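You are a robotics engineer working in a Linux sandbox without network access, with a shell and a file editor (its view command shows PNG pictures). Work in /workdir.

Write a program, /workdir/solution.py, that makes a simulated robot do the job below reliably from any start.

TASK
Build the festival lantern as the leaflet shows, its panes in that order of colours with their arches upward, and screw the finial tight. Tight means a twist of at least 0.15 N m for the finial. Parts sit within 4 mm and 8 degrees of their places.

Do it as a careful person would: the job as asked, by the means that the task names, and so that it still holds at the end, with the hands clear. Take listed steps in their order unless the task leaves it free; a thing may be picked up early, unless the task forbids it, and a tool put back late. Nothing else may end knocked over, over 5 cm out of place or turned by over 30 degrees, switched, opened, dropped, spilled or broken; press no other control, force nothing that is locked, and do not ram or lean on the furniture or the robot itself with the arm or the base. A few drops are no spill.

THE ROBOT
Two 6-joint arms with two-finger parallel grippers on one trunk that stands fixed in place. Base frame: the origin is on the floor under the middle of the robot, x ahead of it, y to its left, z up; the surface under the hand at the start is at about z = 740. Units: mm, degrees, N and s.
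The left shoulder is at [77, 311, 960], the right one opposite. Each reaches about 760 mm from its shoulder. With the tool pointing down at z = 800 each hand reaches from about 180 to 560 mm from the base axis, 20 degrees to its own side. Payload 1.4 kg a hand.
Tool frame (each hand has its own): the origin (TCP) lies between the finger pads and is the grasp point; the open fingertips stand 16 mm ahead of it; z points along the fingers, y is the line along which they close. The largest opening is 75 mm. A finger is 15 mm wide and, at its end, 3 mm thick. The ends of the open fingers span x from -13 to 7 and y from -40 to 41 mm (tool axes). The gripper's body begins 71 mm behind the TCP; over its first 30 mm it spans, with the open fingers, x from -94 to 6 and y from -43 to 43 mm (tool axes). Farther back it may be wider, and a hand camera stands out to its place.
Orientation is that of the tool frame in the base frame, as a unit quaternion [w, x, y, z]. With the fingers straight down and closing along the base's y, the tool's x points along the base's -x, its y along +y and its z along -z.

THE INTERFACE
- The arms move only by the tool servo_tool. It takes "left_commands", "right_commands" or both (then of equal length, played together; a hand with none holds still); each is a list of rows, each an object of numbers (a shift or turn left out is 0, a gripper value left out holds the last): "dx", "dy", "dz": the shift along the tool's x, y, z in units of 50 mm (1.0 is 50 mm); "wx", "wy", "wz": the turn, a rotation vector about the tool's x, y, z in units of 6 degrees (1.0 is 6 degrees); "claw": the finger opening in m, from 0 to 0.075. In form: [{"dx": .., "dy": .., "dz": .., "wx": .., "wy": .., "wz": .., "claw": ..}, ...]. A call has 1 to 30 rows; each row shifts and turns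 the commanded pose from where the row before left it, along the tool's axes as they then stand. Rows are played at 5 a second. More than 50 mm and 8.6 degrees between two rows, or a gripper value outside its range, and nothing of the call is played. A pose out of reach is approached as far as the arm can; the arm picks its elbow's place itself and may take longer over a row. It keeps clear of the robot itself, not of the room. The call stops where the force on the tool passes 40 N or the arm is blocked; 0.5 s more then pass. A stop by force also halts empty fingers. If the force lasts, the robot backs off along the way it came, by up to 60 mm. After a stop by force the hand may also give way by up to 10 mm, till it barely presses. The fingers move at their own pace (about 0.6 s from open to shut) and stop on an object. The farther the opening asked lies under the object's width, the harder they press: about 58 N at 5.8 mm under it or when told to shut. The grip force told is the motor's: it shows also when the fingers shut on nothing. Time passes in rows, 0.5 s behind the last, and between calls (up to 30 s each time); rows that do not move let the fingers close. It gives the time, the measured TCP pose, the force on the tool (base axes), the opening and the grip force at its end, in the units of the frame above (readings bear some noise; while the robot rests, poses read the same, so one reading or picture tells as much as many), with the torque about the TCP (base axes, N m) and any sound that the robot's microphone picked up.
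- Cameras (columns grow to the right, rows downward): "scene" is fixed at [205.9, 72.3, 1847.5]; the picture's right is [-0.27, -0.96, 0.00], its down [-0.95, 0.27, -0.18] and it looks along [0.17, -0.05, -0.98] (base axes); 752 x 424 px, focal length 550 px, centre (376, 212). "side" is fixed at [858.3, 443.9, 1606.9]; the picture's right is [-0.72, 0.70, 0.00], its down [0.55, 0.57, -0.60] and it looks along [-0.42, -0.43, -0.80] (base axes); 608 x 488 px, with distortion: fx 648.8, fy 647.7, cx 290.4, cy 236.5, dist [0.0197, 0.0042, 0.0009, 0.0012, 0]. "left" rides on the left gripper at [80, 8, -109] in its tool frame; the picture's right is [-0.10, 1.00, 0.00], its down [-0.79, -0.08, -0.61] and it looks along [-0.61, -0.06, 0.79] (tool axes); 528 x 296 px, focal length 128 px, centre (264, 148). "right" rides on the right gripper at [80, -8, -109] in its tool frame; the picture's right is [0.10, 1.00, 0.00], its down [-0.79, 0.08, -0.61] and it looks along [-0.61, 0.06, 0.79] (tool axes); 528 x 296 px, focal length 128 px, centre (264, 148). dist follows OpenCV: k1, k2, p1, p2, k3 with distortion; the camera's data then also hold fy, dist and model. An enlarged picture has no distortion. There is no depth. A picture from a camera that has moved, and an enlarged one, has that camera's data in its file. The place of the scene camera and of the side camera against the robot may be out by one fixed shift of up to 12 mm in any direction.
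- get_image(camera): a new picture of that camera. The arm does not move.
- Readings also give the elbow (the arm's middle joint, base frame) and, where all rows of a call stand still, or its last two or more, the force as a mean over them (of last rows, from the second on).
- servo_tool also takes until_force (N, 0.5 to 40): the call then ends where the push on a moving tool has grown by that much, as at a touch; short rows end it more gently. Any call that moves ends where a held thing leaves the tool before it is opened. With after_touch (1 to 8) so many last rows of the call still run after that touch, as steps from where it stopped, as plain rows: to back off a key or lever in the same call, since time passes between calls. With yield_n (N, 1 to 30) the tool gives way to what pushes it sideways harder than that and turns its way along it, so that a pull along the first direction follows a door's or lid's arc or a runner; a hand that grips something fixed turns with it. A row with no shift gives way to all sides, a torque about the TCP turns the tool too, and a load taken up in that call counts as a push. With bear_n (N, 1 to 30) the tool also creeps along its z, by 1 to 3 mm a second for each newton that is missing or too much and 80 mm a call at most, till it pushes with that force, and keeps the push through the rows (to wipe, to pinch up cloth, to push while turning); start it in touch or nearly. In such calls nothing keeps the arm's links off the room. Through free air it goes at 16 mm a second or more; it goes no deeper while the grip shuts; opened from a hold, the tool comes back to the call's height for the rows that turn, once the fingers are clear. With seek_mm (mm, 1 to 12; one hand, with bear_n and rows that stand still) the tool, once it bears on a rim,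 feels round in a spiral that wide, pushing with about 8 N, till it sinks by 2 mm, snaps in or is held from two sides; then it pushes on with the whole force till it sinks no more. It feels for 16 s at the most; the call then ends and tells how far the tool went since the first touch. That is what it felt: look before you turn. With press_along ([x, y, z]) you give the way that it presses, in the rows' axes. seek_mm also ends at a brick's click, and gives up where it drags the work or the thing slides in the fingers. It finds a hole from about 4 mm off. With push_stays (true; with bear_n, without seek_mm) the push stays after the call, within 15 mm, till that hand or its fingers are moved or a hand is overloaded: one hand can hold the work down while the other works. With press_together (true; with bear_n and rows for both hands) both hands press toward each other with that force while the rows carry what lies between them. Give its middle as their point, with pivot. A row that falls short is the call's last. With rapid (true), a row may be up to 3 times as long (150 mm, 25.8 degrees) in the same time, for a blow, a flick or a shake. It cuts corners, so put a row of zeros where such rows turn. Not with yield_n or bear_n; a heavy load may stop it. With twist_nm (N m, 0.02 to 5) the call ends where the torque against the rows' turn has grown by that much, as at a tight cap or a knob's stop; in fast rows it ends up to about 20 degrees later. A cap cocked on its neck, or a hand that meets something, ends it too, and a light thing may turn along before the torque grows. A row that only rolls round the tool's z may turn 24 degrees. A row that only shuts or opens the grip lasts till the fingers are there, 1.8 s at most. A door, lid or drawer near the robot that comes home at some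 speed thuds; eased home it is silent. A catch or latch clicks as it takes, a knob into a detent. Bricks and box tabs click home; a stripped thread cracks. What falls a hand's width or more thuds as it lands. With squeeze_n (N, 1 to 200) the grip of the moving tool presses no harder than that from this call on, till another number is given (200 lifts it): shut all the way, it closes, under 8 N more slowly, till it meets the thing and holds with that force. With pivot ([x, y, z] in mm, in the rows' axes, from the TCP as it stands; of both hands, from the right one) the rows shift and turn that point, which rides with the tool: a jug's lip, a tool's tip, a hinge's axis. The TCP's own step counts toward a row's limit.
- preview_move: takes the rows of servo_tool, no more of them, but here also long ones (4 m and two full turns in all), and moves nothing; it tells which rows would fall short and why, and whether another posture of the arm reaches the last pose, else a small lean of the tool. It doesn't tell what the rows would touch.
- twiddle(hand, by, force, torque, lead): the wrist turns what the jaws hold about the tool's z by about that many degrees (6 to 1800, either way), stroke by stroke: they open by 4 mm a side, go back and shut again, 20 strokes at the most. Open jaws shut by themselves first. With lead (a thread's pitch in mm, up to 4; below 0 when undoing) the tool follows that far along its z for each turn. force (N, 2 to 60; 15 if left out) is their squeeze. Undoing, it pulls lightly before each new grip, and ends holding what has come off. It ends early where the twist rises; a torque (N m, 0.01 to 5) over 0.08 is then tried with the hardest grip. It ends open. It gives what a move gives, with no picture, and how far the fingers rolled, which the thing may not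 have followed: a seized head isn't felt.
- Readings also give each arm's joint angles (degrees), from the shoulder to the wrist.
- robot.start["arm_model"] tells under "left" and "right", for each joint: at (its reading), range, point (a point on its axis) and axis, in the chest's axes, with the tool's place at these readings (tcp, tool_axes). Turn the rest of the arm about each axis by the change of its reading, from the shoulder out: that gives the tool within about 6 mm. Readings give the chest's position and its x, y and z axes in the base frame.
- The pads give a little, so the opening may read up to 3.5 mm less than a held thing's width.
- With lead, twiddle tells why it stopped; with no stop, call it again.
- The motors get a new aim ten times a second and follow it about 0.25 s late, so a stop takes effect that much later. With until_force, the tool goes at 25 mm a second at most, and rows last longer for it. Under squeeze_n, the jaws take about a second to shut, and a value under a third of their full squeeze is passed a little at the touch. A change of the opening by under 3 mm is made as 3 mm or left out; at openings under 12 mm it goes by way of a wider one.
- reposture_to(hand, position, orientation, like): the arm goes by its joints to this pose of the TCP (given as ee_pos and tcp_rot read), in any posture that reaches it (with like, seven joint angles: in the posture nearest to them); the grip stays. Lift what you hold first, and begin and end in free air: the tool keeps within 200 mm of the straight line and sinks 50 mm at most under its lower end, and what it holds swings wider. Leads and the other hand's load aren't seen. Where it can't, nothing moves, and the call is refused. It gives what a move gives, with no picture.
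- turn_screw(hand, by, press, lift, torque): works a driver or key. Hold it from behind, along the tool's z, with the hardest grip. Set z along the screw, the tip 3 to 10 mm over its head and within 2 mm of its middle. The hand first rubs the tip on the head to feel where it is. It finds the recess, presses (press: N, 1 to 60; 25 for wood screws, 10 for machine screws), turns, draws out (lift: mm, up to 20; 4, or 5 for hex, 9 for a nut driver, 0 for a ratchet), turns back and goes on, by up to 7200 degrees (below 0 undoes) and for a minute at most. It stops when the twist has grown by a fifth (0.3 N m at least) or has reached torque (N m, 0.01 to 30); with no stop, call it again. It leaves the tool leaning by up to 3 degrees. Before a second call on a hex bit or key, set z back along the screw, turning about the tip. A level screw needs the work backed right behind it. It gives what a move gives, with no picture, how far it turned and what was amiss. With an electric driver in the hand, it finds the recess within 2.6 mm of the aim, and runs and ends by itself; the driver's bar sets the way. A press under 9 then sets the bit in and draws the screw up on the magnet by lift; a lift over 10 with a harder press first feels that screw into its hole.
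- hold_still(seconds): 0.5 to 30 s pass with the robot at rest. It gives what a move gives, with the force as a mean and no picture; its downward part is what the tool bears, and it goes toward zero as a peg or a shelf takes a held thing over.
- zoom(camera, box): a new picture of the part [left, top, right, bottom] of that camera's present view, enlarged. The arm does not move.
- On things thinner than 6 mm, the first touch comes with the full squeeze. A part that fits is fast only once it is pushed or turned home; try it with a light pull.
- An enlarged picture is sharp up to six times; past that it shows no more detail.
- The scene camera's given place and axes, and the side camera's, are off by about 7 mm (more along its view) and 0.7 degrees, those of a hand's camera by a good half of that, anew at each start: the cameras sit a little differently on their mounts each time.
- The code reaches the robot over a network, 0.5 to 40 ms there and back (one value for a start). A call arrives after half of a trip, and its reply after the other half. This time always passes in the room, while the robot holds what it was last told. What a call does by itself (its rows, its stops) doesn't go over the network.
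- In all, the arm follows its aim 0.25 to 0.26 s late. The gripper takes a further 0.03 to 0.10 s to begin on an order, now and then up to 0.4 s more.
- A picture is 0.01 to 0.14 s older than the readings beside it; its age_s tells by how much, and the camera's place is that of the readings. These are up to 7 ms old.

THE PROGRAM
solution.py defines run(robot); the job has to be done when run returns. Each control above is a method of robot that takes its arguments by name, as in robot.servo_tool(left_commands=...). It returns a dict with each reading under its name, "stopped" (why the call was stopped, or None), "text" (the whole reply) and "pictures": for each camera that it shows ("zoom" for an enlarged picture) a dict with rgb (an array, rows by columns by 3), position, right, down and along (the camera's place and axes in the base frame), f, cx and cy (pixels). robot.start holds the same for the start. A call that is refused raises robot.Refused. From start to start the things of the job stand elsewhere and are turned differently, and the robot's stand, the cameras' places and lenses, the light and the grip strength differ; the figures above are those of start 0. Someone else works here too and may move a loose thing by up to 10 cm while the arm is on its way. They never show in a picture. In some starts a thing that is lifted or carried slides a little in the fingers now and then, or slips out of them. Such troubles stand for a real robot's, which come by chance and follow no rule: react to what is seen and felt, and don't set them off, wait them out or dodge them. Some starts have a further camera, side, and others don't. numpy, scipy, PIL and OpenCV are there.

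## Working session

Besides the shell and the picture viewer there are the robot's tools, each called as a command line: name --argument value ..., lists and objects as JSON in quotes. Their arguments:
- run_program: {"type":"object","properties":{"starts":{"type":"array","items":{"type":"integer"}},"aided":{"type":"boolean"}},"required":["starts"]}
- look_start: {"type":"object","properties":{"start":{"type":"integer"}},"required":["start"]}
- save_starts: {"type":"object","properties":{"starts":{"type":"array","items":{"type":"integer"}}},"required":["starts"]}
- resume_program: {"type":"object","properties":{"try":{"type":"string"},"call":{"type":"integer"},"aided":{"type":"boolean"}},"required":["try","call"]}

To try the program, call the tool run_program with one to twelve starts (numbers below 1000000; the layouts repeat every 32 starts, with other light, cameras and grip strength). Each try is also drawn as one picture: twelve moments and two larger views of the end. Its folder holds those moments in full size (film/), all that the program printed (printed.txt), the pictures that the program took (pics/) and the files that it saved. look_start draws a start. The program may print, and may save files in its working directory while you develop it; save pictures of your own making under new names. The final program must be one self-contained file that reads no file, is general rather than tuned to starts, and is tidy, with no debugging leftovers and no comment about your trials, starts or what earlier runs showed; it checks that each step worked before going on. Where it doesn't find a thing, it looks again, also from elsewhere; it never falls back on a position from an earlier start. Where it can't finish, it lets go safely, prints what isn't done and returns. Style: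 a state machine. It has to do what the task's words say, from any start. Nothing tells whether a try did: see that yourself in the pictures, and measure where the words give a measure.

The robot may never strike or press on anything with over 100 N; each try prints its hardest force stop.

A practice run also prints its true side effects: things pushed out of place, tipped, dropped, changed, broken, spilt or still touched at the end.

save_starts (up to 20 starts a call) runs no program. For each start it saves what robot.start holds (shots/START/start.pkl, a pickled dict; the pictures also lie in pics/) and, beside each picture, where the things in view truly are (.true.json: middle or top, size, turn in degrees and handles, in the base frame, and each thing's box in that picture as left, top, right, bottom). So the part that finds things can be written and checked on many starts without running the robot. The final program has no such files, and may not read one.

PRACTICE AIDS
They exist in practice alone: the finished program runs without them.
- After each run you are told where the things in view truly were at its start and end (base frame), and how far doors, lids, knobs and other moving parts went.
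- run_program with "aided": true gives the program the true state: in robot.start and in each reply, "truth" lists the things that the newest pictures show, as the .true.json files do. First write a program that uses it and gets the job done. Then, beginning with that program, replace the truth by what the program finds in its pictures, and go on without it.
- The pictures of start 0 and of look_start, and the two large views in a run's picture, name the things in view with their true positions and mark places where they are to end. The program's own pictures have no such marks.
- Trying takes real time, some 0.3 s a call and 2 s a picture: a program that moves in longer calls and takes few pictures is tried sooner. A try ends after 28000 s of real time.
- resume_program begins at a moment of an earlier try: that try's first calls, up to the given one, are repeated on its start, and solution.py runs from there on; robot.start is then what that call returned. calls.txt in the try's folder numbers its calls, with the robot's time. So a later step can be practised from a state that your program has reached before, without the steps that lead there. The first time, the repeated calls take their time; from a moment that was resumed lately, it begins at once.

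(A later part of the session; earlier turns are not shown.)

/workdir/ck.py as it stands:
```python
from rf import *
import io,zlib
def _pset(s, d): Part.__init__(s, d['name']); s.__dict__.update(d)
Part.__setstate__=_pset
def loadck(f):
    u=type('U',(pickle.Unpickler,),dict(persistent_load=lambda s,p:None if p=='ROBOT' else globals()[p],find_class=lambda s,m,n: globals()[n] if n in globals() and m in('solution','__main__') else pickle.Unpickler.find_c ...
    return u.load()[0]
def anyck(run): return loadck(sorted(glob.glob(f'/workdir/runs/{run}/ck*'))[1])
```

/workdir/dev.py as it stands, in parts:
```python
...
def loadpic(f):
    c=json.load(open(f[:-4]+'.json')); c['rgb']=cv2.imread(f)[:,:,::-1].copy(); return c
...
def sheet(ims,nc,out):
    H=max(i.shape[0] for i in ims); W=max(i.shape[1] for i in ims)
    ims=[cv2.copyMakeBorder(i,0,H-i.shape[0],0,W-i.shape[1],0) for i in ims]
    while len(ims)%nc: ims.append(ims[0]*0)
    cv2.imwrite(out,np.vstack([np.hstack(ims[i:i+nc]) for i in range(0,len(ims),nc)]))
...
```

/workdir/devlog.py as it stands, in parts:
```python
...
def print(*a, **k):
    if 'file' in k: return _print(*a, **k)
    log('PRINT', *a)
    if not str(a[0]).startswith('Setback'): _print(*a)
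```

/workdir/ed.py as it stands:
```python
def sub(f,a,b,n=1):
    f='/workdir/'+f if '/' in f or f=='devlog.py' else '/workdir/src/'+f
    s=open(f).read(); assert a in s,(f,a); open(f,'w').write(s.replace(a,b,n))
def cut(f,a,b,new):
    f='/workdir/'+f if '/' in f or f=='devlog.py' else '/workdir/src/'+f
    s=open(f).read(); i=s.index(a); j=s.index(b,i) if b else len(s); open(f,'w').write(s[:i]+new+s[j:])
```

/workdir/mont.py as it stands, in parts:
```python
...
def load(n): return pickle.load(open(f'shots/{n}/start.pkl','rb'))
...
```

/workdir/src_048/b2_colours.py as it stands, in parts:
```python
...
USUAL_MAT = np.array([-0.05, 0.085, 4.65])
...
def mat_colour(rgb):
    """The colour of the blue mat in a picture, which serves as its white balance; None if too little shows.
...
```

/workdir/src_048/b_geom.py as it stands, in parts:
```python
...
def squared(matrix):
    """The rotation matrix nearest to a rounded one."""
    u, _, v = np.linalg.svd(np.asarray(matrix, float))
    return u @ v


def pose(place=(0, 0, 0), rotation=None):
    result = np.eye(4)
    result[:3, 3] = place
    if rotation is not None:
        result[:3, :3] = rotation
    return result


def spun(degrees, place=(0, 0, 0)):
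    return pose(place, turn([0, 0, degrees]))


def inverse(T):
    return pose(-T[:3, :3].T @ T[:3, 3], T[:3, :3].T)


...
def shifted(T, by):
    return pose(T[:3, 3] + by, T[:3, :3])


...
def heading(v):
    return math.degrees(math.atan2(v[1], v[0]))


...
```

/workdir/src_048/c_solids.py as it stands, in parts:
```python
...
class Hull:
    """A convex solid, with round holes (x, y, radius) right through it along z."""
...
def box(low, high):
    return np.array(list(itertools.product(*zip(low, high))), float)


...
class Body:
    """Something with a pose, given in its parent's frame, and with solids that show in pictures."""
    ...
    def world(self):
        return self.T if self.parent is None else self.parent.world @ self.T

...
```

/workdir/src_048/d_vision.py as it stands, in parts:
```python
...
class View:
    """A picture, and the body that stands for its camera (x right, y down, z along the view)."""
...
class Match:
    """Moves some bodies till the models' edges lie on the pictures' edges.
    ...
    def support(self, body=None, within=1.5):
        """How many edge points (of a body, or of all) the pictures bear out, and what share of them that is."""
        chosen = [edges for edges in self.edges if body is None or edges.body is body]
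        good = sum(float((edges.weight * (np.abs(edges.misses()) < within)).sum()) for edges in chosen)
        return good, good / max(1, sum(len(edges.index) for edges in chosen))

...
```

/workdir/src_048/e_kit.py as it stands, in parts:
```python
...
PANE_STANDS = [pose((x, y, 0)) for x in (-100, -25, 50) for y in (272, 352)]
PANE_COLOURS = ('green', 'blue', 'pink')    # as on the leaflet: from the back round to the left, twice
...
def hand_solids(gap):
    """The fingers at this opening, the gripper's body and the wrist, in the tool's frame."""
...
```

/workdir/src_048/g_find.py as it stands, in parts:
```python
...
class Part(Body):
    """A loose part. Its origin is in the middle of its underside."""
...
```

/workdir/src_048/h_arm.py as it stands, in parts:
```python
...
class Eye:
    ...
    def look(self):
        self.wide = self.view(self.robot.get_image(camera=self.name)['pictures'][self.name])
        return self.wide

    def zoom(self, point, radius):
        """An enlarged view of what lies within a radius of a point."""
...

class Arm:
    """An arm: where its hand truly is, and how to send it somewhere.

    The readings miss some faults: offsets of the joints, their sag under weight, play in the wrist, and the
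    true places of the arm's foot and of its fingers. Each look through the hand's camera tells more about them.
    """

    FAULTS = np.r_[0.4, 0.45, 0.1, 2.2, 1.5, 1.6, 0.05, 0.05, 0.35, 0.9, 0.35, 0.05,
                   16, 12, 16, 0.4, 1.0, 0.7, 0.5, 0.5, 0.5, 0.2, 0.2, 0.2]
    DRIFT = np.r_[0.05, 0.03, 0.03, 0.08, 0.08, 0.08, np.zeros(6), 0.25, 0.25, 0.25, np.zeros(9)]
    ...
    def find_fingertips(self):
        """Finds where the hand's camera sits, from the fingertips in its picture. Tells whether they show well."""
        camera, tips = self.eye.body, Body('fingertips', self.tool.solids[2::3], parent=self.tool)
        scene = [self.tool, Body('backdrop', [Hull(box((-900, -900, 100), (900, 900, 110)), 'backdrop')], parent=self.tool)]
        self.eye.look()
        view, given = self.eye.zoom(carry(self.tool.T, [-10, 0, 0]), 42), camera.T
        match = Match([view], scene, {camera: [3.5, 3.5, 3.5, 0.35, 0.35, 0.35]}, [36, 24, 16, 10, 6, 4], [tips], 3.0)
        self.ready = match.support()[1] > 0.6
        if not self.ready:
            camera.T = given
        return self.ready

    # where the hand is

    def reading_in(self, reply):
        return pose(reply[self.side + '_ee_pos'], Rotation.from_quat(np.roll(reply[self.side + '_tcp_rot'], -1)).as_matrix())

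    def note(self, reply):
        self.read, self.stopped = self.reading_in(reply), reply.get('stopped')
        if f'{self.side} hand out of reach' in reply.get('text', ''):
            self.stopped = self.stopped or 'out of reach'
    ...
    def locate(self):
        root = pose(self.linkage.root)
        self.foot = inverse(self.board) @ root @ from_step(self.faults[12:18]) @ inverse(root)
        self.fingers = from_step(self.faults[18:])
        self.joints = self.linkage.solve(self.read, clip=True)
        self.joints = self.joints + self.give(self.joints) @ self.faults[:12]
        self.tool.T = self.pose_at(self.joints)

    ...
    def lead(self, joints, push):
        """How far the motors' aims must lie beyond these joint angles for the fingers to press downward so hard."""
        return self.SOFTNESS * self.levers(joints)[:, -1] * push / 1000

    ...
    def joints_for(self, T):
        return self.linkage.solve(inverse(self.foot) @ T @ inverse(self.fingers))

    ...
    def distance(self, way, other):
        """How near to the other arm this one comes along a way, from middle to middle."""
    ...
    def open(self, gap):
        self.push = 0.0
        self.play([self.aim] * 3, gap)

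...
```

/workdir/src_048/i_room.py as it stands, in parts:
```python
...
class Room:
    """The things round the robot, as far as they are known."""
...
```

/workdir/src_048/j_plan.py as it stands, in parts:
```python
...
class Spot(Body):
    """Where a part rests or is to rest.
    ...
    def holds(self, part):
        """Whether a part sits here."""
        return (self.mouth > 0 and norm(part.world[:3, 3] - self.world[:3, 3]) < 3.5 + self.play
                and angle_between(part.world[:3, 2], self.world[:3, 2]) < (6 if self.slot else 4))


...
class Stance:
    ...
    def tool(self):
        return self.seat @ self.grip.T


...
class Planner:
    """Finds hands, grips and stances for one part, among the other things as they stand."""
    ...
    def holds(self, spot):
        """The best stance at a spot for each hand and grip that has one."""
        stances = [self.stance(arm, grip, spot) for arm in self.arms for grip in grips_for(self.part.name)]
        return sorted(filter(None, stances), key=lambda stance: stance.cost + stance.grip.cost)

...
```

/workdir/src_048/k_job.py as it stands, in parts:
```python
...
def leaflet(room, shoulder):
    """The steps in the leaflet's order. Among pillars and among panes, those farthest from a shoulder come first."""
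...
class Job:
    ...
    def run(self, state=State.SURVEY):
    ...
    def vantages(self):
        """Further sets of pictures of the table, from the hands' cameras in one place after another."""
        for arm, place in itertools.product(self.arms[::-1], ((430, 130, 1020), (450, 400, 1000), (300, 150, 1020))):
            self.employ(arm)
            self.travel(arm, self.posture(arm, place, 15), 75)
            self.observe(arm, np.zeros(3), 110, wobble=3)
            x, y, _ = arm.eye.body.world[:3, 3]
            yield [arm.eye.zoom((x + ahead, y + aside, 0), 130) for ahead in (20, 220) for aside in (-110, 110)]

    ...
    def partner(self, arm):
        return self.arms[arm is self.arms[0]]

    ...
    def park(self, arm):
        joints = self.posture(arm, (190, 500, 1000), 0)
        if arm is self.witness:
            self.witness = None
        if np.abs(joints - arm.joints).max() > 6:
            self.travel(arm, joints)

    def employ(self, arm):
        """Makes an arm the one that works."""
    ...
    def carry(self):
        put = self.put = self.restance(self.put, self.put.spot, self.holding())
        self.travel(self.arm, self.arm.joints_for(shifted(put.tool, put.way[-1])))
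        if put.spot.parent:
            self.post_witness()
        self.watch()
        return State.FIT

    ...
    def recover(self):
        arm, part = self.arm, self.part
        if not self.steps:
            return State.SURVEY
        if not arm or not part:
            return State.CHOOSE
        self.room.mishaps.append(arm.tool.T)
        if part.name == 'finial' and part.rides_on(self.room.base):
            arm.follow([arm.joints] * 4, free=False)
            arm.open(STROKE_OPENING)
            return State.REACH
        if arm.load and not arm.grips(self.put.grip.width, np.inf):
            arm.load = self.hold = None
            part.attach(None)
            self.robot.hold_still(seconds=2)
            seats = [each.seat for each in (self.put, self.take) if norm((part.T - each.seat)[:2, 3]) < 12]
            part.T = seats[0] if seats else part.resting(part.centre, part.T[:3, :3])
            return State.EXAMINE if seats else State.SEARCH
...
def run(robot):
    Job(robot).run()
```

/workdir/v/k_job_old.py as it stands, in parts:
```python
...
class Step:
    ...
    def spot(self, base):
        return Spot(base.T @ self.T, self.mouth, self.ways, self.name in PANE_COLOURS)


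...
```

```bash
cd /workdir && export OMP_NUM_THREADS=1 OPENBLAS_NUM_THREADS=1 && cat > /tmp/a.py <<'E'
import sys; sys.path.insert(0,'/workdir')
from ck import *
np.set_printoptions(precision=1,suppress=True,linewidth=200)
for s in (109,110,112,113,114,115,116,117,118,119):
    fs=sorted(glob.glob(f'/workdir/runs/048_start{s}/ck*_tighten.pkl'))[:1]+sorted(glob.glob(f'/workdir/runs/048_start{s}/ck*_recover.pkl'))
    for f in fs:
        j=loadck(f)
        if j.step.name!='finial' or j.ends is None: continue
        a=j.arm; o=j.partner(a); c=j.part.world[:3,3]
        way=[a.joints_for(spun(x,c)@j.hold) for x in np.linspace(*j.ends,5)]
        print(s,f[-18:],a.side,j.ends,'witness',j.witness is not None,o.tool.T[:3,3],'now %.0f'%a.distance([a.joints],o),[round(a.distance([q],o)) for q in way],[round(a.distance([q+a.lead(q,22)],o)) for q in way])
        if 'recover' in f: break
E
python3 /tmp/a.py; python3 - <<'E'
import sys; sys.path.insert(0,'/workdir')
from dev import *
fs=sorted(glob.glob('/workdir/runs/048_start108/pics/0[23]*.png')); print([f[-14:] for f in fs])
ims=[cv2.imread(f) for f in fs[3:9]]
sheet([cv2.resize(i,(528,296)) for i in ims],2,'/workdir/v/a.png')
E
```

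```text
109 ck1473_tighten.pkl right [-60, 66] witness True [  7.2 321.9 177.3] now 290 [220, 284, 288, 291, 291] [208, 279, 314, 316, 308]
110 ck1450_tighten.pkl right [-66, 66] witness True [-38.2 300.  191.5] now 294 [176, 251, 283, 291, 293] [166, 236, 296, 305, 306]
112 ck1470_tighten.pkl right [-66, 66] witness False [-282.2  503.3  254.2] now 572 [436, 476, 540, 564, 573] [427, 485, 549, 574, 584]
112 ck1176_recover.pkl right [-66, 60] witness True [-133.8  140.   196.6] now 66 [54, 105, 165, 178, 187] [68, 108, 169, 183, 192]
113 ck1627_tighten.pkl left [-60, 60] witness False [-330.1 -533.2  252.3] now 484 [627, 616, 590, 528, 485] [640, 624, 594, 528, 477]
113 ck1376_recover.pkl left [-60, 60] witness True [-131.5 -147.5  196.1] now 84 [196, 187, 170, 113, 56] [206, 193, 176, 117, 68]
114 ck1433_tighten.pkl right [-60, 60] witness True [ 16.3 316.1 174.1] now 285 [219, 278, 283, 285, 285] [206, 275, 309, 312, 306]
115 ck1468_tighten.pkl left [-60, 60] witness False [-330.2 -529.5  252. ] now 481 [618, 608, 584, 528, 480] [628, 616, 589, 533, 473]
116 ck1316_tighten.pkl right [-66, 66] witness False [-278.9  483.3  255.1] now 550 [411, 462, 529, 542, 551] [412, 461, 531, 554, 563]
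117 ck1224_recover.pkl right [-66, 66] witness True [-126.   165.   195.1] now 77 [76, 117, 178, 192, 203] [72, 119, 180, 195, 207]
118 ck1433_tighten.pkl right [-60, 60] witness False [-325.4  522.7  250.1] now 610 [471, 522, 579, 598, 608] [464, 522, 580, 606, 618]
119 ck1350_tighten.pkl right [-66, 66] witness False [-272.   481.2  253.1] now 540 [402, 451, 519, 533, 541] [402, 451, 519, 544, 553]
119 ck1032_recover.pkl right [-60, 60] witness True [-133.9  143.1  197.2] now 69 [59, 117, 170, 182, 191] [71, 119, 175, 187, 196]
['s/020_zoom.png', 's/023_left.png', 's/024_zoom.png', '/028_right.png', 's/029_zoom.png', '/032_right.png', 's/033_zoom.png', '/035_right.png', 's/036_zoom.png', '/039_right.png']
```

View /workdir/v/a.png

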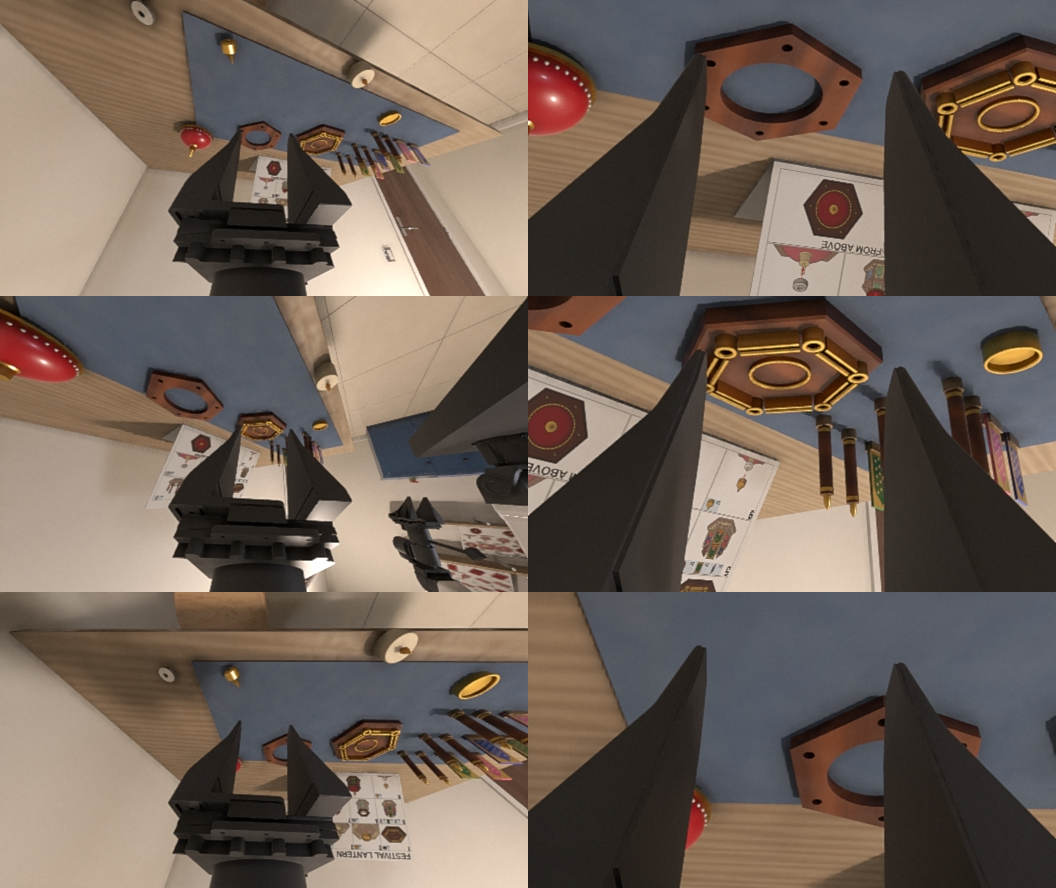

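```bash
cd /workdir && grep -E "STATE|take |SETBACK" runs/048_start111/log.txt | sed -n '/ 7[0-9][0-9] /,$p' | grep -E "take |SETBACK|fit|give" | cut -c1-230 | head -70
```

```text
[ 713  654.1] STATE fit green sb0 rt1459
[ 745  671.1]    take l at [-100.  272.    0.] tilt40 w4 c3.7 q[ -3.  39.  89.  54.  50. -93.] | put l at [-28.  49.  16.] tilt40 w4 c13.1 q[ 36.  61.  46.  55. 125.  61.]
[ 764  700.1] STATE fit pink sb0 rt1556
[ 792  719.1]    take l at [ 50. 352.   0.] tilt45 w47 c1.8 q[-3. 44. 91.  2. 88. -2.] | put l at [-100.  352.    0.] tilt45 w47 c0.9 q[ -5.  17. 134. -15.  87.  -3.]
[ 812  741.1] STATE fit pink sb0 rt1643
[ 840  757.2]    take l at [ 50. 272.   0.] tilt45 w47 c1.5 q[ 6. 44. 90.  3. 95.  5.] | put l at [-25. 352.   0.] tilt45 w47 c1.1 q[ -4.  30. 114.  -8.  88.  -3.]
[ 866  778.8] STATE fit green sb0.5 rt1722
[ 885  788.8] SETBACK fit the green has slid in the fingers
[ 885  788.8]    take l at [ 50. 272.   0.] tilt45 w47 c1.5 q[ 7. 44. 89.  3. 95.  5.] | put l at [-100.  272.    0.] tilt74 w47 c3.0 q[ 12.  32. 155. -79. 102.   4.]
[ 889  793.1] SETBACK carry the green has slid in the fingers
[ 889  793.1]    take l at [ 50. 272.   0.] tilt45 w47 c1.5 q[ 7. 44. 89.  3. 95.  5.] | put l at [-25. 272.   0.] tilt51 w47 c1.0 q[  8.  28. 121. -19.  97.   5.]
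[ 892  796.8] STATE fit green sb2.5 rt1775
[ 915  809.8]    take l at [-100.  352.   -0.] tilt28 w47 c1.1 q[ -4.  25. 113.  15.  89.  -3.] | put l at [-100.  272.    0.] tilt30 w47 c1.1 q[  8.  24. 114.  13.  94.   8.]
[ 935  828.5] STATE fit pink sb3.0 rt1849
[ 950  837.6]    take l at [-25. 272.  -0.] tilt43 w47 c1.1 q[  7.  32. 110.  -3.  95.   6.] | put l at [-25. 352.   0.] tilt45 w47 c1.1 q[ -4.  30. 113.  -7.  88.  -3.]
[ 967  854.4] STATE fit green sb3.5 rt1901
[ 989  866.7]    take l at [-100.  272.   -0.] tilt27 w47 c1.2 q[  8.  27. 110.  18.  94.   7.] | put l at [-100.  352.    0.] tilt30 w47 c1.1 q[ -4.  24. 115.  12.  88.  -4.]
[1006  883.5] STATE fit pink sb4.0 rt1959
[1021  893.2]    take l at [-25. 352.   0.] tilt43 w47 c1.1 q[ -4.  32. 110.  -4.  88.  -3.] | put l at [-25. 272.   0.] tilt45 w47 c1.1 q[  8.  31. 113.  -7.  96.   6.]
[1041  910.3] STATE fit green sb4.5 rt2005
[1056  919.3]    take l at [-100.  352.   -0.] tilt27 w47 c1.1 q[ -4.  26. 111.  17.  89.  -3.] | put l at [-100.  272.    0.] tilt30 w47 c1.1 q[  8.  24. 115.  13.  94.   7.]
[1079  938.7] STATE fit pink sb5.0 rt2058
[1094  947.7]    take l at [-25. 273.   0.] tilt42 w47 c1.2 q[  7.  32. 108.  -2.  95.   6.] | put l at [-25. 352.   0.] tilt45 w47 c1.1 q[ -4.  30. 113.  -8.  88.  -3.]
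[1111  963.7] STATE fit green sb5.5 rt2108
[1129  974.3]    take l at [-100.  272.    0.] tilt29 w47 c1.1 q[  9.  25. 113.  14.  94.   8.] | put l at [-100.  352.    0.] tilt30 w47 c1.1 q[ -4.  24. 116.  12.  88.  -3.]
[1152  994.2] STATE fit pink sb6.0 rt2163
[1170 1004.6]    take l at [-25. 352.   0.] tilt47 w47 c1.0 q[ -4.  29. 117. -12.  87.  -2.] | put l at [-25. 272.   0.] tilt45 w47 c1.1 q[  8.  31. 112.  -7.  96.   6.]
[1193 1023.3] STATE fit green sb6.5 rt2217
[1214 1035.5]    take l at [-100.  352.   -0.] tilt27 w47 c1.1 q[ -4.  26. 111.  17.  89.  -3.] | put l at [-100.  272.    0.] tilt30 w47 c1.1 q[  8.  24. 114.  13.  94.   8.]
[1234 1053.4] STATE fit pink sb7.0 rt2272
[1252 1064.3]    take l at [-25. 272.   0.] tilt44 w47 c1.1 q[  8.  32. 110.  -4.  95.   6.] | put l at [-25. 352.   0.] tilt45 w47 c1.1 q[ -4.  31. 113.  -8.  88.  -3.]
[1275 1083.8] STATE fit green sb7.5 rt2329
[1308 1101.8]    take l at [-100.  272.   -0.] tilt27 w47 c1.1 q[  8.  27. 110.  18.  94.   8.] | put l at [-100.  352.    0.] tilt30 w47 c1.1 q[ -4.  24. 115.  12.  88.  -3.]
[1328 1120.2] STATE fit pink sb8.0 rt2401
[1346 1131.0]    take l at [-25. 352.   0.] tilt45 w47 c1.1 q[ -4.  31. 113.  -7.  87.  -3.] | put l at [-25. 272.   0.] tilt45 w47 c1.1 q[  8.  31. 112.  -7.  96.   6.]
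[1363 1147.4] STATE fit green sb8.5 rt2456
[1381 1158.5]    take l at [-100.  352.   -0.] tilt31 w47 c1.1 q[ -4.  23. 116.  11.  88.  -4.] | put l at [-100.  272.    0.] tilt30 w47 c1.1 q[  8.  24. 115.  13.  94.   7.]
[1398 1176.2] STATE fit pink sb9.0 rt2509
[1416 1187.0]    take l at [-25. 272.   0.] tilt42 w47 c1.2 q[  7.  32. 108.  -2.  95.   6.] | put l at [-25. 352.   0.] tilt45 w47 c1.1 q[ -4.  31. 114.  -8.  88.  -3.]
[1439 1207.0] STATE fit green sb9.5 rt2567
[1454 1216.1]    take l at [-100.  273.   -0.] tilt31 w47 c1.1 q[  8.  23. 117.  10.  94.   7.] | put l at [-100.  352.    0.] tilt30 w47 c1.1 q[ -4.  24. 115.  12.  88.  -4.]
[1474 1235.7] STATE fit pink sb10.0 rt2618
[1492 1246.7]    take l at [-25. 351.   0.] tilt43 w47 c1.1 q[ -4.  31. 111.  -4.  88.  -3.] | put l at [-25. 272.   0.] tilt45 w47 c1.1 q[  7.  31. 113.  -7.  95.   5.]
[1509 1263.4] STATE fit green sb10.5 rt2668
[1530 1275.9]    take l at [-100.  352.   -0.] tilt31 w47 c1.0 q[ -4.  23. 118.  10.  89.  -3.] | put l at [-100.  272.    0.] tilt30 w47 c1.1 q[  8.  24. 115.  13.  94.   7.]
[1550 1295.5] STATE fit pink sb11.0 rt2719
[1571 1308.1]    take l at [-25. 272.   0.] tilt33 w47 c1.4 q[ 7. 36. 97. 15. 94.  6.] | put l at [-100.  352.    0.] tilt30 w47 c1.3 q[ -4.  24. 116.  12.  88.  -4.]
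[1594 1328.7] STATE fit green sb11.5 rt2776
[1615 1341.7]    take l at [-100.  271.   -0.] tilt46 w47 c1.0 q[ 10.  18. 134. -16.  98.   7.] | put l at [-25. 352.   0.] tilt45 w47 c1.1 q[ -4.  30. 113.  -7.  88.  -3.]
[1642 1364.5] STATE fit pink sb12.0 rt2845
[1658 1373.2] SETBACK fit the pink has slid in the fingers
[1658 1373.2]    take l at [-100.  271.    0.] tilt44 w47 c1.0 q[ 10.  18. 131. -12.  97.   7.] | put l at [-100.  272.    0.] tilt72 w47 c2.4 q[ 11.  30. 155. -75. 101.   4.]
[1662 1377.8] SETBACK carry the pink has slid in the fingers
[1662 1377.8]    take l at [-100.  271.    0.] tilt44 w47 c1.0 q[ 10.  18. 131. -12.  98.   7.] | put l at [-25. 272.   0.] tilt50 w47 c1.0 q[  8.  28. 120. -17.  96.   6.]
[1665 1381.7] STATE fit pink sb14.0 rt2885
[1707 1404.0] STATE give_up pink sb14.5 rt2942
```

```bash
cd /workdir && export OMP_NUM_THREADS=1 OPENBLAS_NUM_THREADS=1 && cat t_plan.py | head -60; cat > t_far.py <<'E'
import sys; sys.path.insert(0,'/workdir')
from ck import *
np.set_printoptions(precision=0,suppress=True,linewidth=200)
def setup_at(o,f='runs/048_start111/ck0792_choose.pkl'):
    j=loadck('/workdir/'+f); d=np.array([o[0]-565,o[1]+30,0.])
    for a in j.arms: a.board=shifted(a.board,d); a.locate()
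    room=Room(j.arms[0].board,j.room.leaflet.T); j.room.walls=room.walls; j.room.mishaps=[]
    return j
def one(o):
    j=setup_at(o); out=[f'--- {o}']
    j.room.parts=[p for p in j.room.parts if p.name not in PANE_COLOURS]
    p=Part('green',PANE_STANDS[0],True); j.room.parts.append(p)
    for len_ in (False,True):
        pl=Planner(j.room,j.arms,p,len_); s=''
        def d(spot):
            h=[x for x in pl.holds(spot) if x.grip.width<10]; r=''
            for a in j.arms:
                m=[x for x in h if x.arm is a]; r+=f'{a.side[0]}{len(m)}'+(f'({m[0].cost:.0f}) ' if m else ' ')
            return r
        s+=' slots: '+'| '.join(f'{heading(st.spot.T[:3,3]):.0f}: {d(st.spot)}' for st in sorted(j.steps,key=lambda st:heading(st.spot.T[:3,3])) if st.spot.slot)
        s+='\n stands: '+'| '.join(f'{T[:2,3]} {d(Spot(T,12))}' for T in PANE_STANDS[:3])
        out.append(s)
    return '\n'.join(out)
if __name__=='__main__':
    from multiprocessing import Pool
    print('\n'.join(Pool(2).map(one,[(565,70),(565,20),(565,-30),(565,-80),(515,-80),(515,-30)])))
E
ls runs/048_start111/ck079*; python3 t_far.py | cut -c1-220
```

```text
from dev import *
class Fake:
    def __init__(s,n): s.start=pickle.load(open(f'/workdir/shots/{n}/start.pkl','rb'))
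def world(o,loose=(),leaf=None):
    r=Fake(0); arms=[Arm(r,s) for s in('left','right')]; B=pose([*o,749])
    for a in arms: a.board=B; a.locate()
    room=Room(B,spun(0,(200,0,-9)) if leaf is None else leaf); room.parts=[Part('pillar',T.copy()) for T in PILLAR_STANDS]+[Part(c,T.copy()) for c,T in zip(['pink','blue','blue','green','green','pink'],PANE_STANDS)]+[Part(n,T) for n,T in loose]
    return room,arms
def desc(s,pl):
    T=s.tool; q=s.arm.joints_for(T); q2=q; c=pl.room.clearance(s.arm,q2,[Bulk.of_hand(round(s.opening)),Bulk.of_hand(round(s.grip.width))],pl.obstacles)
    return f'{s.arm.side[0]} t{angle_between(T[:3,2],-UP):.0f} c{s.cost:.1f} m{s.arm.margin(q2):.0f} clr{c[0]:.1f},{c[1]:.1f}'
FIRST=int(os.environ.get("FIRST",8)); LAST=int(os.environ.get("LAST",99))
def one(a):
    o,loose,leaf=a; room,arms=world(o,loose,leaf); out=[f'== {o}']; done=[]
    for k,step in enumerate(leaflet(room,carry(arms[0].foot,arms[0].linkage.root))):
        t=time.time(); name,goal=step.name,step.spot
        ps=sorted([p for p in room.parts if p.name==name and p not in done],key=lambda p:p.T[0,3]+.1*p.T[1,3])[:2]; p=ps[0]
        for leg in range(3 if LAST>=k>=FIRST else 0):
            opts=[]
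            for p in ps:
                pl=Planner(room,arms,p); opts.append((*pl.next_move(pl.takes(Spot(p.T,12 if name in PANE_COLOURS+('pillar',) else 0)),goal),p,pl))
            cost,take,put,p,pl=min(opts,key=lambda x:x[0]); ps=[p]
            if not take: out.append(f'{name} {goal.world[:2,3]} NONE {p.T[:3,3]} {p.T[:3,2]}'); break
            arm=take.arm; rr=''
            try:
                arm.joints=arm.joints_for(shifted(take.tool,take.way[-1])); arm.load=p; p.parent=arm.tool; p.T=inverse(take.grip.T)
                rr=len(route(room,arm,arm.joints_for(shifted(put.tool,put.way[-1])),take.grip.width))
            except Setback as e: rr='NO ROUTE'
            arm.load=None; p.parent=None; p.T=put.seat; arm.joints=arm.joints_for(shifted(put.tool,put.way[-1])); w=arms[arm is arms[0]]; j=lookout(room,w,arm); rr=f'{rr} look '+('NONE' if j is None else str(carry(w.pose_at(j),w.eye.body.T[:3,3])[:2].round()))
            out.append(f'{name} {put.seat[:2,3].round()} {cost:.1f} w{take.grip.width} g{carry(take.grip.T,PADS[:3,3]).round()} | {desc(take,pl)} | {desc(put,pl)} rows {rr} {time.time()-t:.0f}s'+('' if put.spot is goal else ' REST'))
            if put.spot is goal: break
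        p.T=goal.world; p.attach(goal.parent); done.append(p)
    return '\n'.join(out)
if __name__=='__main__':
    from multiprocessing import Pool
    S=pickle.load(open('s006.pkl','rb'))
    print('\n'.join(Pool(2).map(one,[(ORIGIN[n%32],S[n][2],S[n][3]) for n in map(int,sys.argv[1:])])))
runs/048_start111/ck0792_choose.pkl
runs/048_start111/ck0792_fetch.pkl
--- (565, 70)
 slots: -120: l9(6) r0 | -60: l8(21) r5(10) | 0: l6(25) r0 | 60: l9(6) r0 | 120: l10(7) r5(16) | 180: l10(8) r5(13) 
 stands: [-100.  272.] l16(2) r0 | [-100.  352.] l16(3) r0 | [-25. 272.] l15(5) r0 
 slots: -120: l10(6) r1(68) | -60: l9(21) r5(10) | 0: l8(25) r0 | 60: l10(6) r0 | 120: l11(7) r6(16) | 180: l11(8) r6(13) 
 stands: [-100.  272.] l16(2) r0 | [-100.  352.] l16(3) r0 | [-25. 272.] l15(5) r0 
--- (565, 20)
 slots: -120: l8(7) r6(10) | -60: l4(27) r6(8) | 0: l3(33) r1(34) | 60: l8(7) r0 | 120: l8(8) r7(8) | 180: l8(8) r7(9) 
 stands: [-100.  272.] l16(2) r0 | [-100.  352.] l16(2) r0 | [-25. 272.] l9(5) r0 
 slots: -120: l9(7) r7(10) | -60: l5(27) r7(8) | 0: l4(33) r3(34) | 60: l9(7) r0 | 120: l10(8) r8(8) | 180: l10(8) r9(9) 
 stands: [-100.  272.] l16(2) r0 | [-100.  352.] l16(2) r0 | [-25. 272.] l11(5) r0 
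--- (565, -30)
 slots: -120: l6(9) r9(7) | -60: l0 r8(6) | 0: l0 r6(25) | 60: l6(8) r6(24) | 120: l5(13) r8(6) | 180: l6(10) r9(7) 
 stands: [-100.  272.] l16(2) r0 | [-100.  352.] l15(2) r0 | [-25. 272.] l16(5) r0 
 slots: -120: l7(9) r11(7) | -60: l0 r9(6) | 0: l0 r7(25) | 60: l7(8) r8(24) | 120: l6(13) r9(6) | 180: l7(10) r12(7) 
 stands: [-100.  272.] l16(2) r0 | [-100.  352.] l15(2) r0 | [-25. 272.] l16(5) r0 
--- (565, -80)
 slots: -120: l3(14) r10(6) | -60: l0 r10(6) | 0: l0 r9(23) | 60: l3(14) r10(20) | 120: l0 r9(6) | 180: l3(19) r11(6) 
 stands: [-100.  272.] l16(2) r1(5) | [-100.  352.] l16(2) r0 | [-25. 272.] l16(5) r0 
 slots: -120: l5(14) r11(6) | -60: l0 r10(6) | 0: l0 r10(23) | 60: l5(14) r11(20) | 120: l0 r11(6) | 180: l4(19) r13(6) 
 stands: [-100.  272.] l16(2) r2(5) | [-100.  352.] l16(2) r0 | [-25. 272.] l16(5) r0 
--- (515, -80)
 slots: -120: l7(8) r12(4) | -60: l0 r10(5) | 0: l4(27) r12(18) | 60: l7(7) r11(11) | 120: l4(15) r10(4) | 180: l8(8) r12(5) 
 stands: [-100.  272.] l16(2) r4(3) | [-100.  352.] l16(2) r0 | [-25. 272.] l16(3) r0 
 slots: -120: l9(8) r13(4) | -60: l0 r11(5) | 0: l5(27) r13(18) | 60: l8(7) r12(11) | 120: l6(15) r12(4) | 180: l9(8) r13(5) 
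 stands: [-100.  272.] l16(2) r6(3) | [-100.  352.] l16(2) r0 | [-25. 272.] l16(3) r0 
--- (515, -30)
 slots: -120: l9(6) r11(5) | -60: l5(26) r10(6) | 0: l8(22) r11(20) | 60: l8(6) r10(20) | 120: l11(7) r10(6) | 180: l10(7) r11(5) 
 stands: [-100.  272.] l16(2) r1(5) | [-100.  352.] l15(2) r0 | [-25. 272.] l16(3) r0 
 slots: -120: l10(6) r12(5) | -60: l6(26) r10(6) | 0: l8(22) r13(20) | 60: l10(6) r12(20) | 120: l12(7) r11(6) | 180: l11(7) r13(5) 
 stands: [-100.  272.] l16(2) r1(5) | [-100.  352.] l15(2) r0 | [-25. 272.] l16(3) r0 
```

```bash
cd /workdir && export OMP_NUM_THREADS=1 OPENBLAS_NUM_THREADS=1 && cat > /tmp/e.py <<'E'
import sys; sys.path.insert(0,'/workdir')
from ed import *
cut('h_arm.py','''        camera, tips = self.eye.body''','''    # where the hand is''','''        self.eye.look()
        view = self.eye.zoom(carry(self.tool.T, [-10, 0, 0]), 42)
        self.ready = match_fingertips(view, self.tool)
        return self.ready

''')
sub('h_arm.py','''class Arm:
''','''def match_fingertips(view, hand):
    """Moves a hand's camera till the fingertips fit its view, against the table or the mat. Tells whether they do."""
    camera, tips = view.camera, Body('fingertips', hand.solids[2::3], parent=hand)
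    given, outcomes = camera.T, [(0.6, camera.T)]
    for material in ('backdrop', 'mat'):
        camera.T = given
        scene = [hand, Body('backdrop', [Hull(box((-900, -900, 100), (900, 900, 110)), material)], parent=hand)]
        match = Match([view], scene, {camera: [3.5, 3.5, 3.5, 0.35, 0.35, 0.35]}, [36, 24, 16, 10, 6, 4], [tips], 3.0)
        outcomes.append((match.support()[1], camera.T))
    camera.T = max(outcomes, key=lambda outcome: outcome[0])[1]
    return camera.T is not given


class Arm:
''')
sub('k_job.py','''        self.employ(arm)
        self.angle, self.trim = 0.0, np.zeros(3)
        T = pose(''','''        self.employ(arm)
        self.park(self.partner(arm))
        self.angle, self.trim = 0.0, np.zeros(3)
        T = pose(''')
sub('k_job.py','''        self.room.mishaps.append(arm.tool.T)
''','''        self.room.mishaps.append(arm.tool.T)
        if self.witness and arm.stopped == 'out of reach':
            self.park(self.witness)
''')
E
python3 /tmp/e.py; cat > t_tips.py <<'E'
from dev import *
np.set_printoptions(precision=1,suppress=True,linewidth=200)
def nominal(side):
    s=1 if side=='left' else -1
    return pose([80,8*s,-109],squared(np.c_[[-.1*s,1,0],[-.79,-.08*s,-.61],[-.61,-.06*s,.79]]))
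def one(run):
    out=[]; O=pickle.load(open(f'{run}/obs.pkl','rb'))
    for side in ('left','right'):
        fs=sorted(glob.glob(f'{run}/pics/*_{side}.png'),key=lambda f:int(os.path.basename(f).split('_')[0]))[1:]
        m=next((o['mount'] for o in O if o['side']==side),None)
        for f in fs[:3 if '108' in run and side=='right' else 1]:
            n=int(os.path.basename(f).split('_')[0]); z=loadpic(f'{run}/pics/{n+1:03d}_zoom.png'); bal=mat_colour(loadpic(f)['rgb'])
            s=f'{run[5:]} {side[0]} {n} '
            for mat in ('backdrop','mat'):
                hand=Body('hand',hand_solids(50)); cam=Body('c',T=nominal(side),parent=hand); v=View(z,cam,USUAL_MAT if bal is None else bal)
                tips=Body('fingertips', hand.solids[2::3], parent=hand)
                scene = [hand, Body('backdrop', [Hull(box((-900, -900, 100), (900, 900, 110)), mat)], parent=hand)]
                mm=Match([v], scene, {cam: [3.5, 3.5, 3.5, 0.35, 0.35, 0.35]}, [36, 24, 16, 10, 6, 4], [tips], 3.0)
                s+=f'| {mat[:3]} {mm.support()[1]:.2f} tips at {carry(inverse(cam.T),[0,0,12])} '
            out.append(s+('' if m is None else f'| run {carry(inverse(m),[0,0,12])}'))
    return '\n'.join(out)
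if __name__=='__main__':
    from multiprocessing import Pool
    print('\n'.join(Pool(2).map(one,sorted(glob.glob('runs/048_start*')))))
E
python3 t_tips.py | cut -c1-200
```

```text
048_start108 l 14 | bac 0.78 tips at [ -1.5  -9.8 142.8] | mat 0.26 tips at [ -1.5  -9.9 142.9] | run [ -1.5  -9.7 142.7]
048_start108 r 28 | bac 0.55 tips at [  1.3 -10.5 133.8] | mat 0.43 tips at [  1.3 -10.4 133.5] 
048_start108 r 32 | bac 0.38 tips at [ -0.5 -12.6 144.7] | mat 0.25 tips at [  1.2 -14.3 142.4] 
048_start108 r 35 | bac 0.07 tips at [  3.2 -11.3 144.2] | mat 0.86 tips at [  1.3 -10.3 133.7] 
048_start109 l 14 | bac 0.88 tips at [ -5.   -7.7 143.8] | mat 0.10 tips at [ -5.2  -7.8 144.4] | run [ -5.   -7.7 143.8]
048_start109 r 28 | bac 0.93 tips at [  3.1 -10.2 147.5] | mat 0.03 tips at [ -3.  -15.1 144.5] | run [  3.1 -10.2 147.5]
048_start110 l 14 | bac 0.77 tips at [ -1.   -9.5 153. ] | mat 0.21 tips at [ -1.   -9.5 153.1] | run [ -1.   -9.6 153.1]
048_start110 r 28 | bac 0.80 tips at [  3.7 -12.1 151.4] | mat 0.17 tips at [  2.4 -11.4 144.9] | run [  3.7 -12.1 151.5]
048_start111 l 14 | bac 0.85 tips at [  4.3 -12.  142.7] | mat 0.24 tips at [  4.5 -12.7 143.6] | run [  4.3 -12.  142.7]
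048_start111 r 28 | bac 0.80 tips at [ -0.4  -6.9 141.1] | mat 0.24 tips at [ -0.4  -6.9 141.2] | run [ -0.4  -6.9 141.1]
048_start112 l 14 | bac 0.84 tips at [  3.3  -7.1 151.2] | mat 0.06 tips at [  3.2  -5.7 147.9] | run [  3.3  -7.1 151.2]
048_start112 r 28 | bac 0.91 tips at [  1.8  -7.5 147.6] | mat 0.03 tips at [  4.4 -15.7 143.2] | run [  1.8  -7.4 147.6]
048_start113 l 14 | bac 0.86 tips at [  0.2 -10.8 144.3] | mat 0.17 tips at [ -0.3 -11.1 147.2] | run [  0.2 -10.8 144.3]
048_start113 r 28 | bac 0.88 tips at [ -3.8  -8.6 146.2] | mat 0.04 tips at [  5.1  -9.9 143.3] | run [ -3.8  -8.6 146.2]
048_start114 l 14 | bac 0.93 tips at [ -2.2  -7.7 151.9] | mat 0.10 tips at [ -1.1 -14.2 148.1] | run [ -2.2  -7.7 151.9]
048_start114 r 28 | bac 0.79 tips at [ -1.1 -10.8 148.3] | mat 0.15 tips at [ -0.8 -16.8 150.3] | run [ -1.2 -10.8 148.3]
048_start115 l 14 | bac 0.85 tips at [  2.8 -10.9 137.1] | mat 0.12 tips at [  1.3 -11.8 145.4] | run [  2.8 -10.9 137.1]
048_start115 r 28 | bac 0.76 tips at [  1.9  -9.8 152.5] | mat 0.11 tips at [  2.1  -9.6 151.7] | run [  1.9  -9.8 152.5]
048_start116 l 14 | bac 0.96 tips at [  3.3 -14.1 142.5] | mat 0.03 tips at [  3.4 -10.3 145.7] | run [  3.3 -14.1 142.4]
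048_start116 r 28 | bac 0.92 tips at [  0.3  -6.8 154.2] | mat 0.04 tips at [  2.1  -9.4 143.7] | run [  0.3  -6.8 154.2]
048_start117 l 14 | bac 0.79 tips at [  0.6 -14.4 142.4] | mat 0.18 tips at [  0.6 -14.5 142.5] | run [  0.6 -14.5 142.4]
048_start117 r 28 | bac 0.87 tips at [ -2.8  -9.  138.7] | mat 0.08 tips at [ -2.7 -10.2 141.5] | run [ -2.8  -9.  138.7]
048_start118 l 14 | bac 0.76 tips at [  1.6 -11.1 146.5] | mat 0.23 tips at [  1.5 -11.2 146.6] | run [  1.6 -11.1 146.5]
048_start118 r 28 | bac 0.87 tips at [  0.7  -8.4 152. ] | mat 0.09 tips at [  0.7  -8.3 151.5] | run [  0.6  -8.5 152.1]
048_start119 l 14 | bac 0.87 tips at [  0.   -8.  150.8] | mat 0.05 tips at [  1.   -8.4 148.4] | run [  0.   -8.  150.8]
048_start119 r 28 | bac 0.82 tips at [ -2.1 -11.1 146.7] | mat 0.11 tips at [ -1.7 -15.4 147.2] | run [ -2.1 -11.1 146.7]
```

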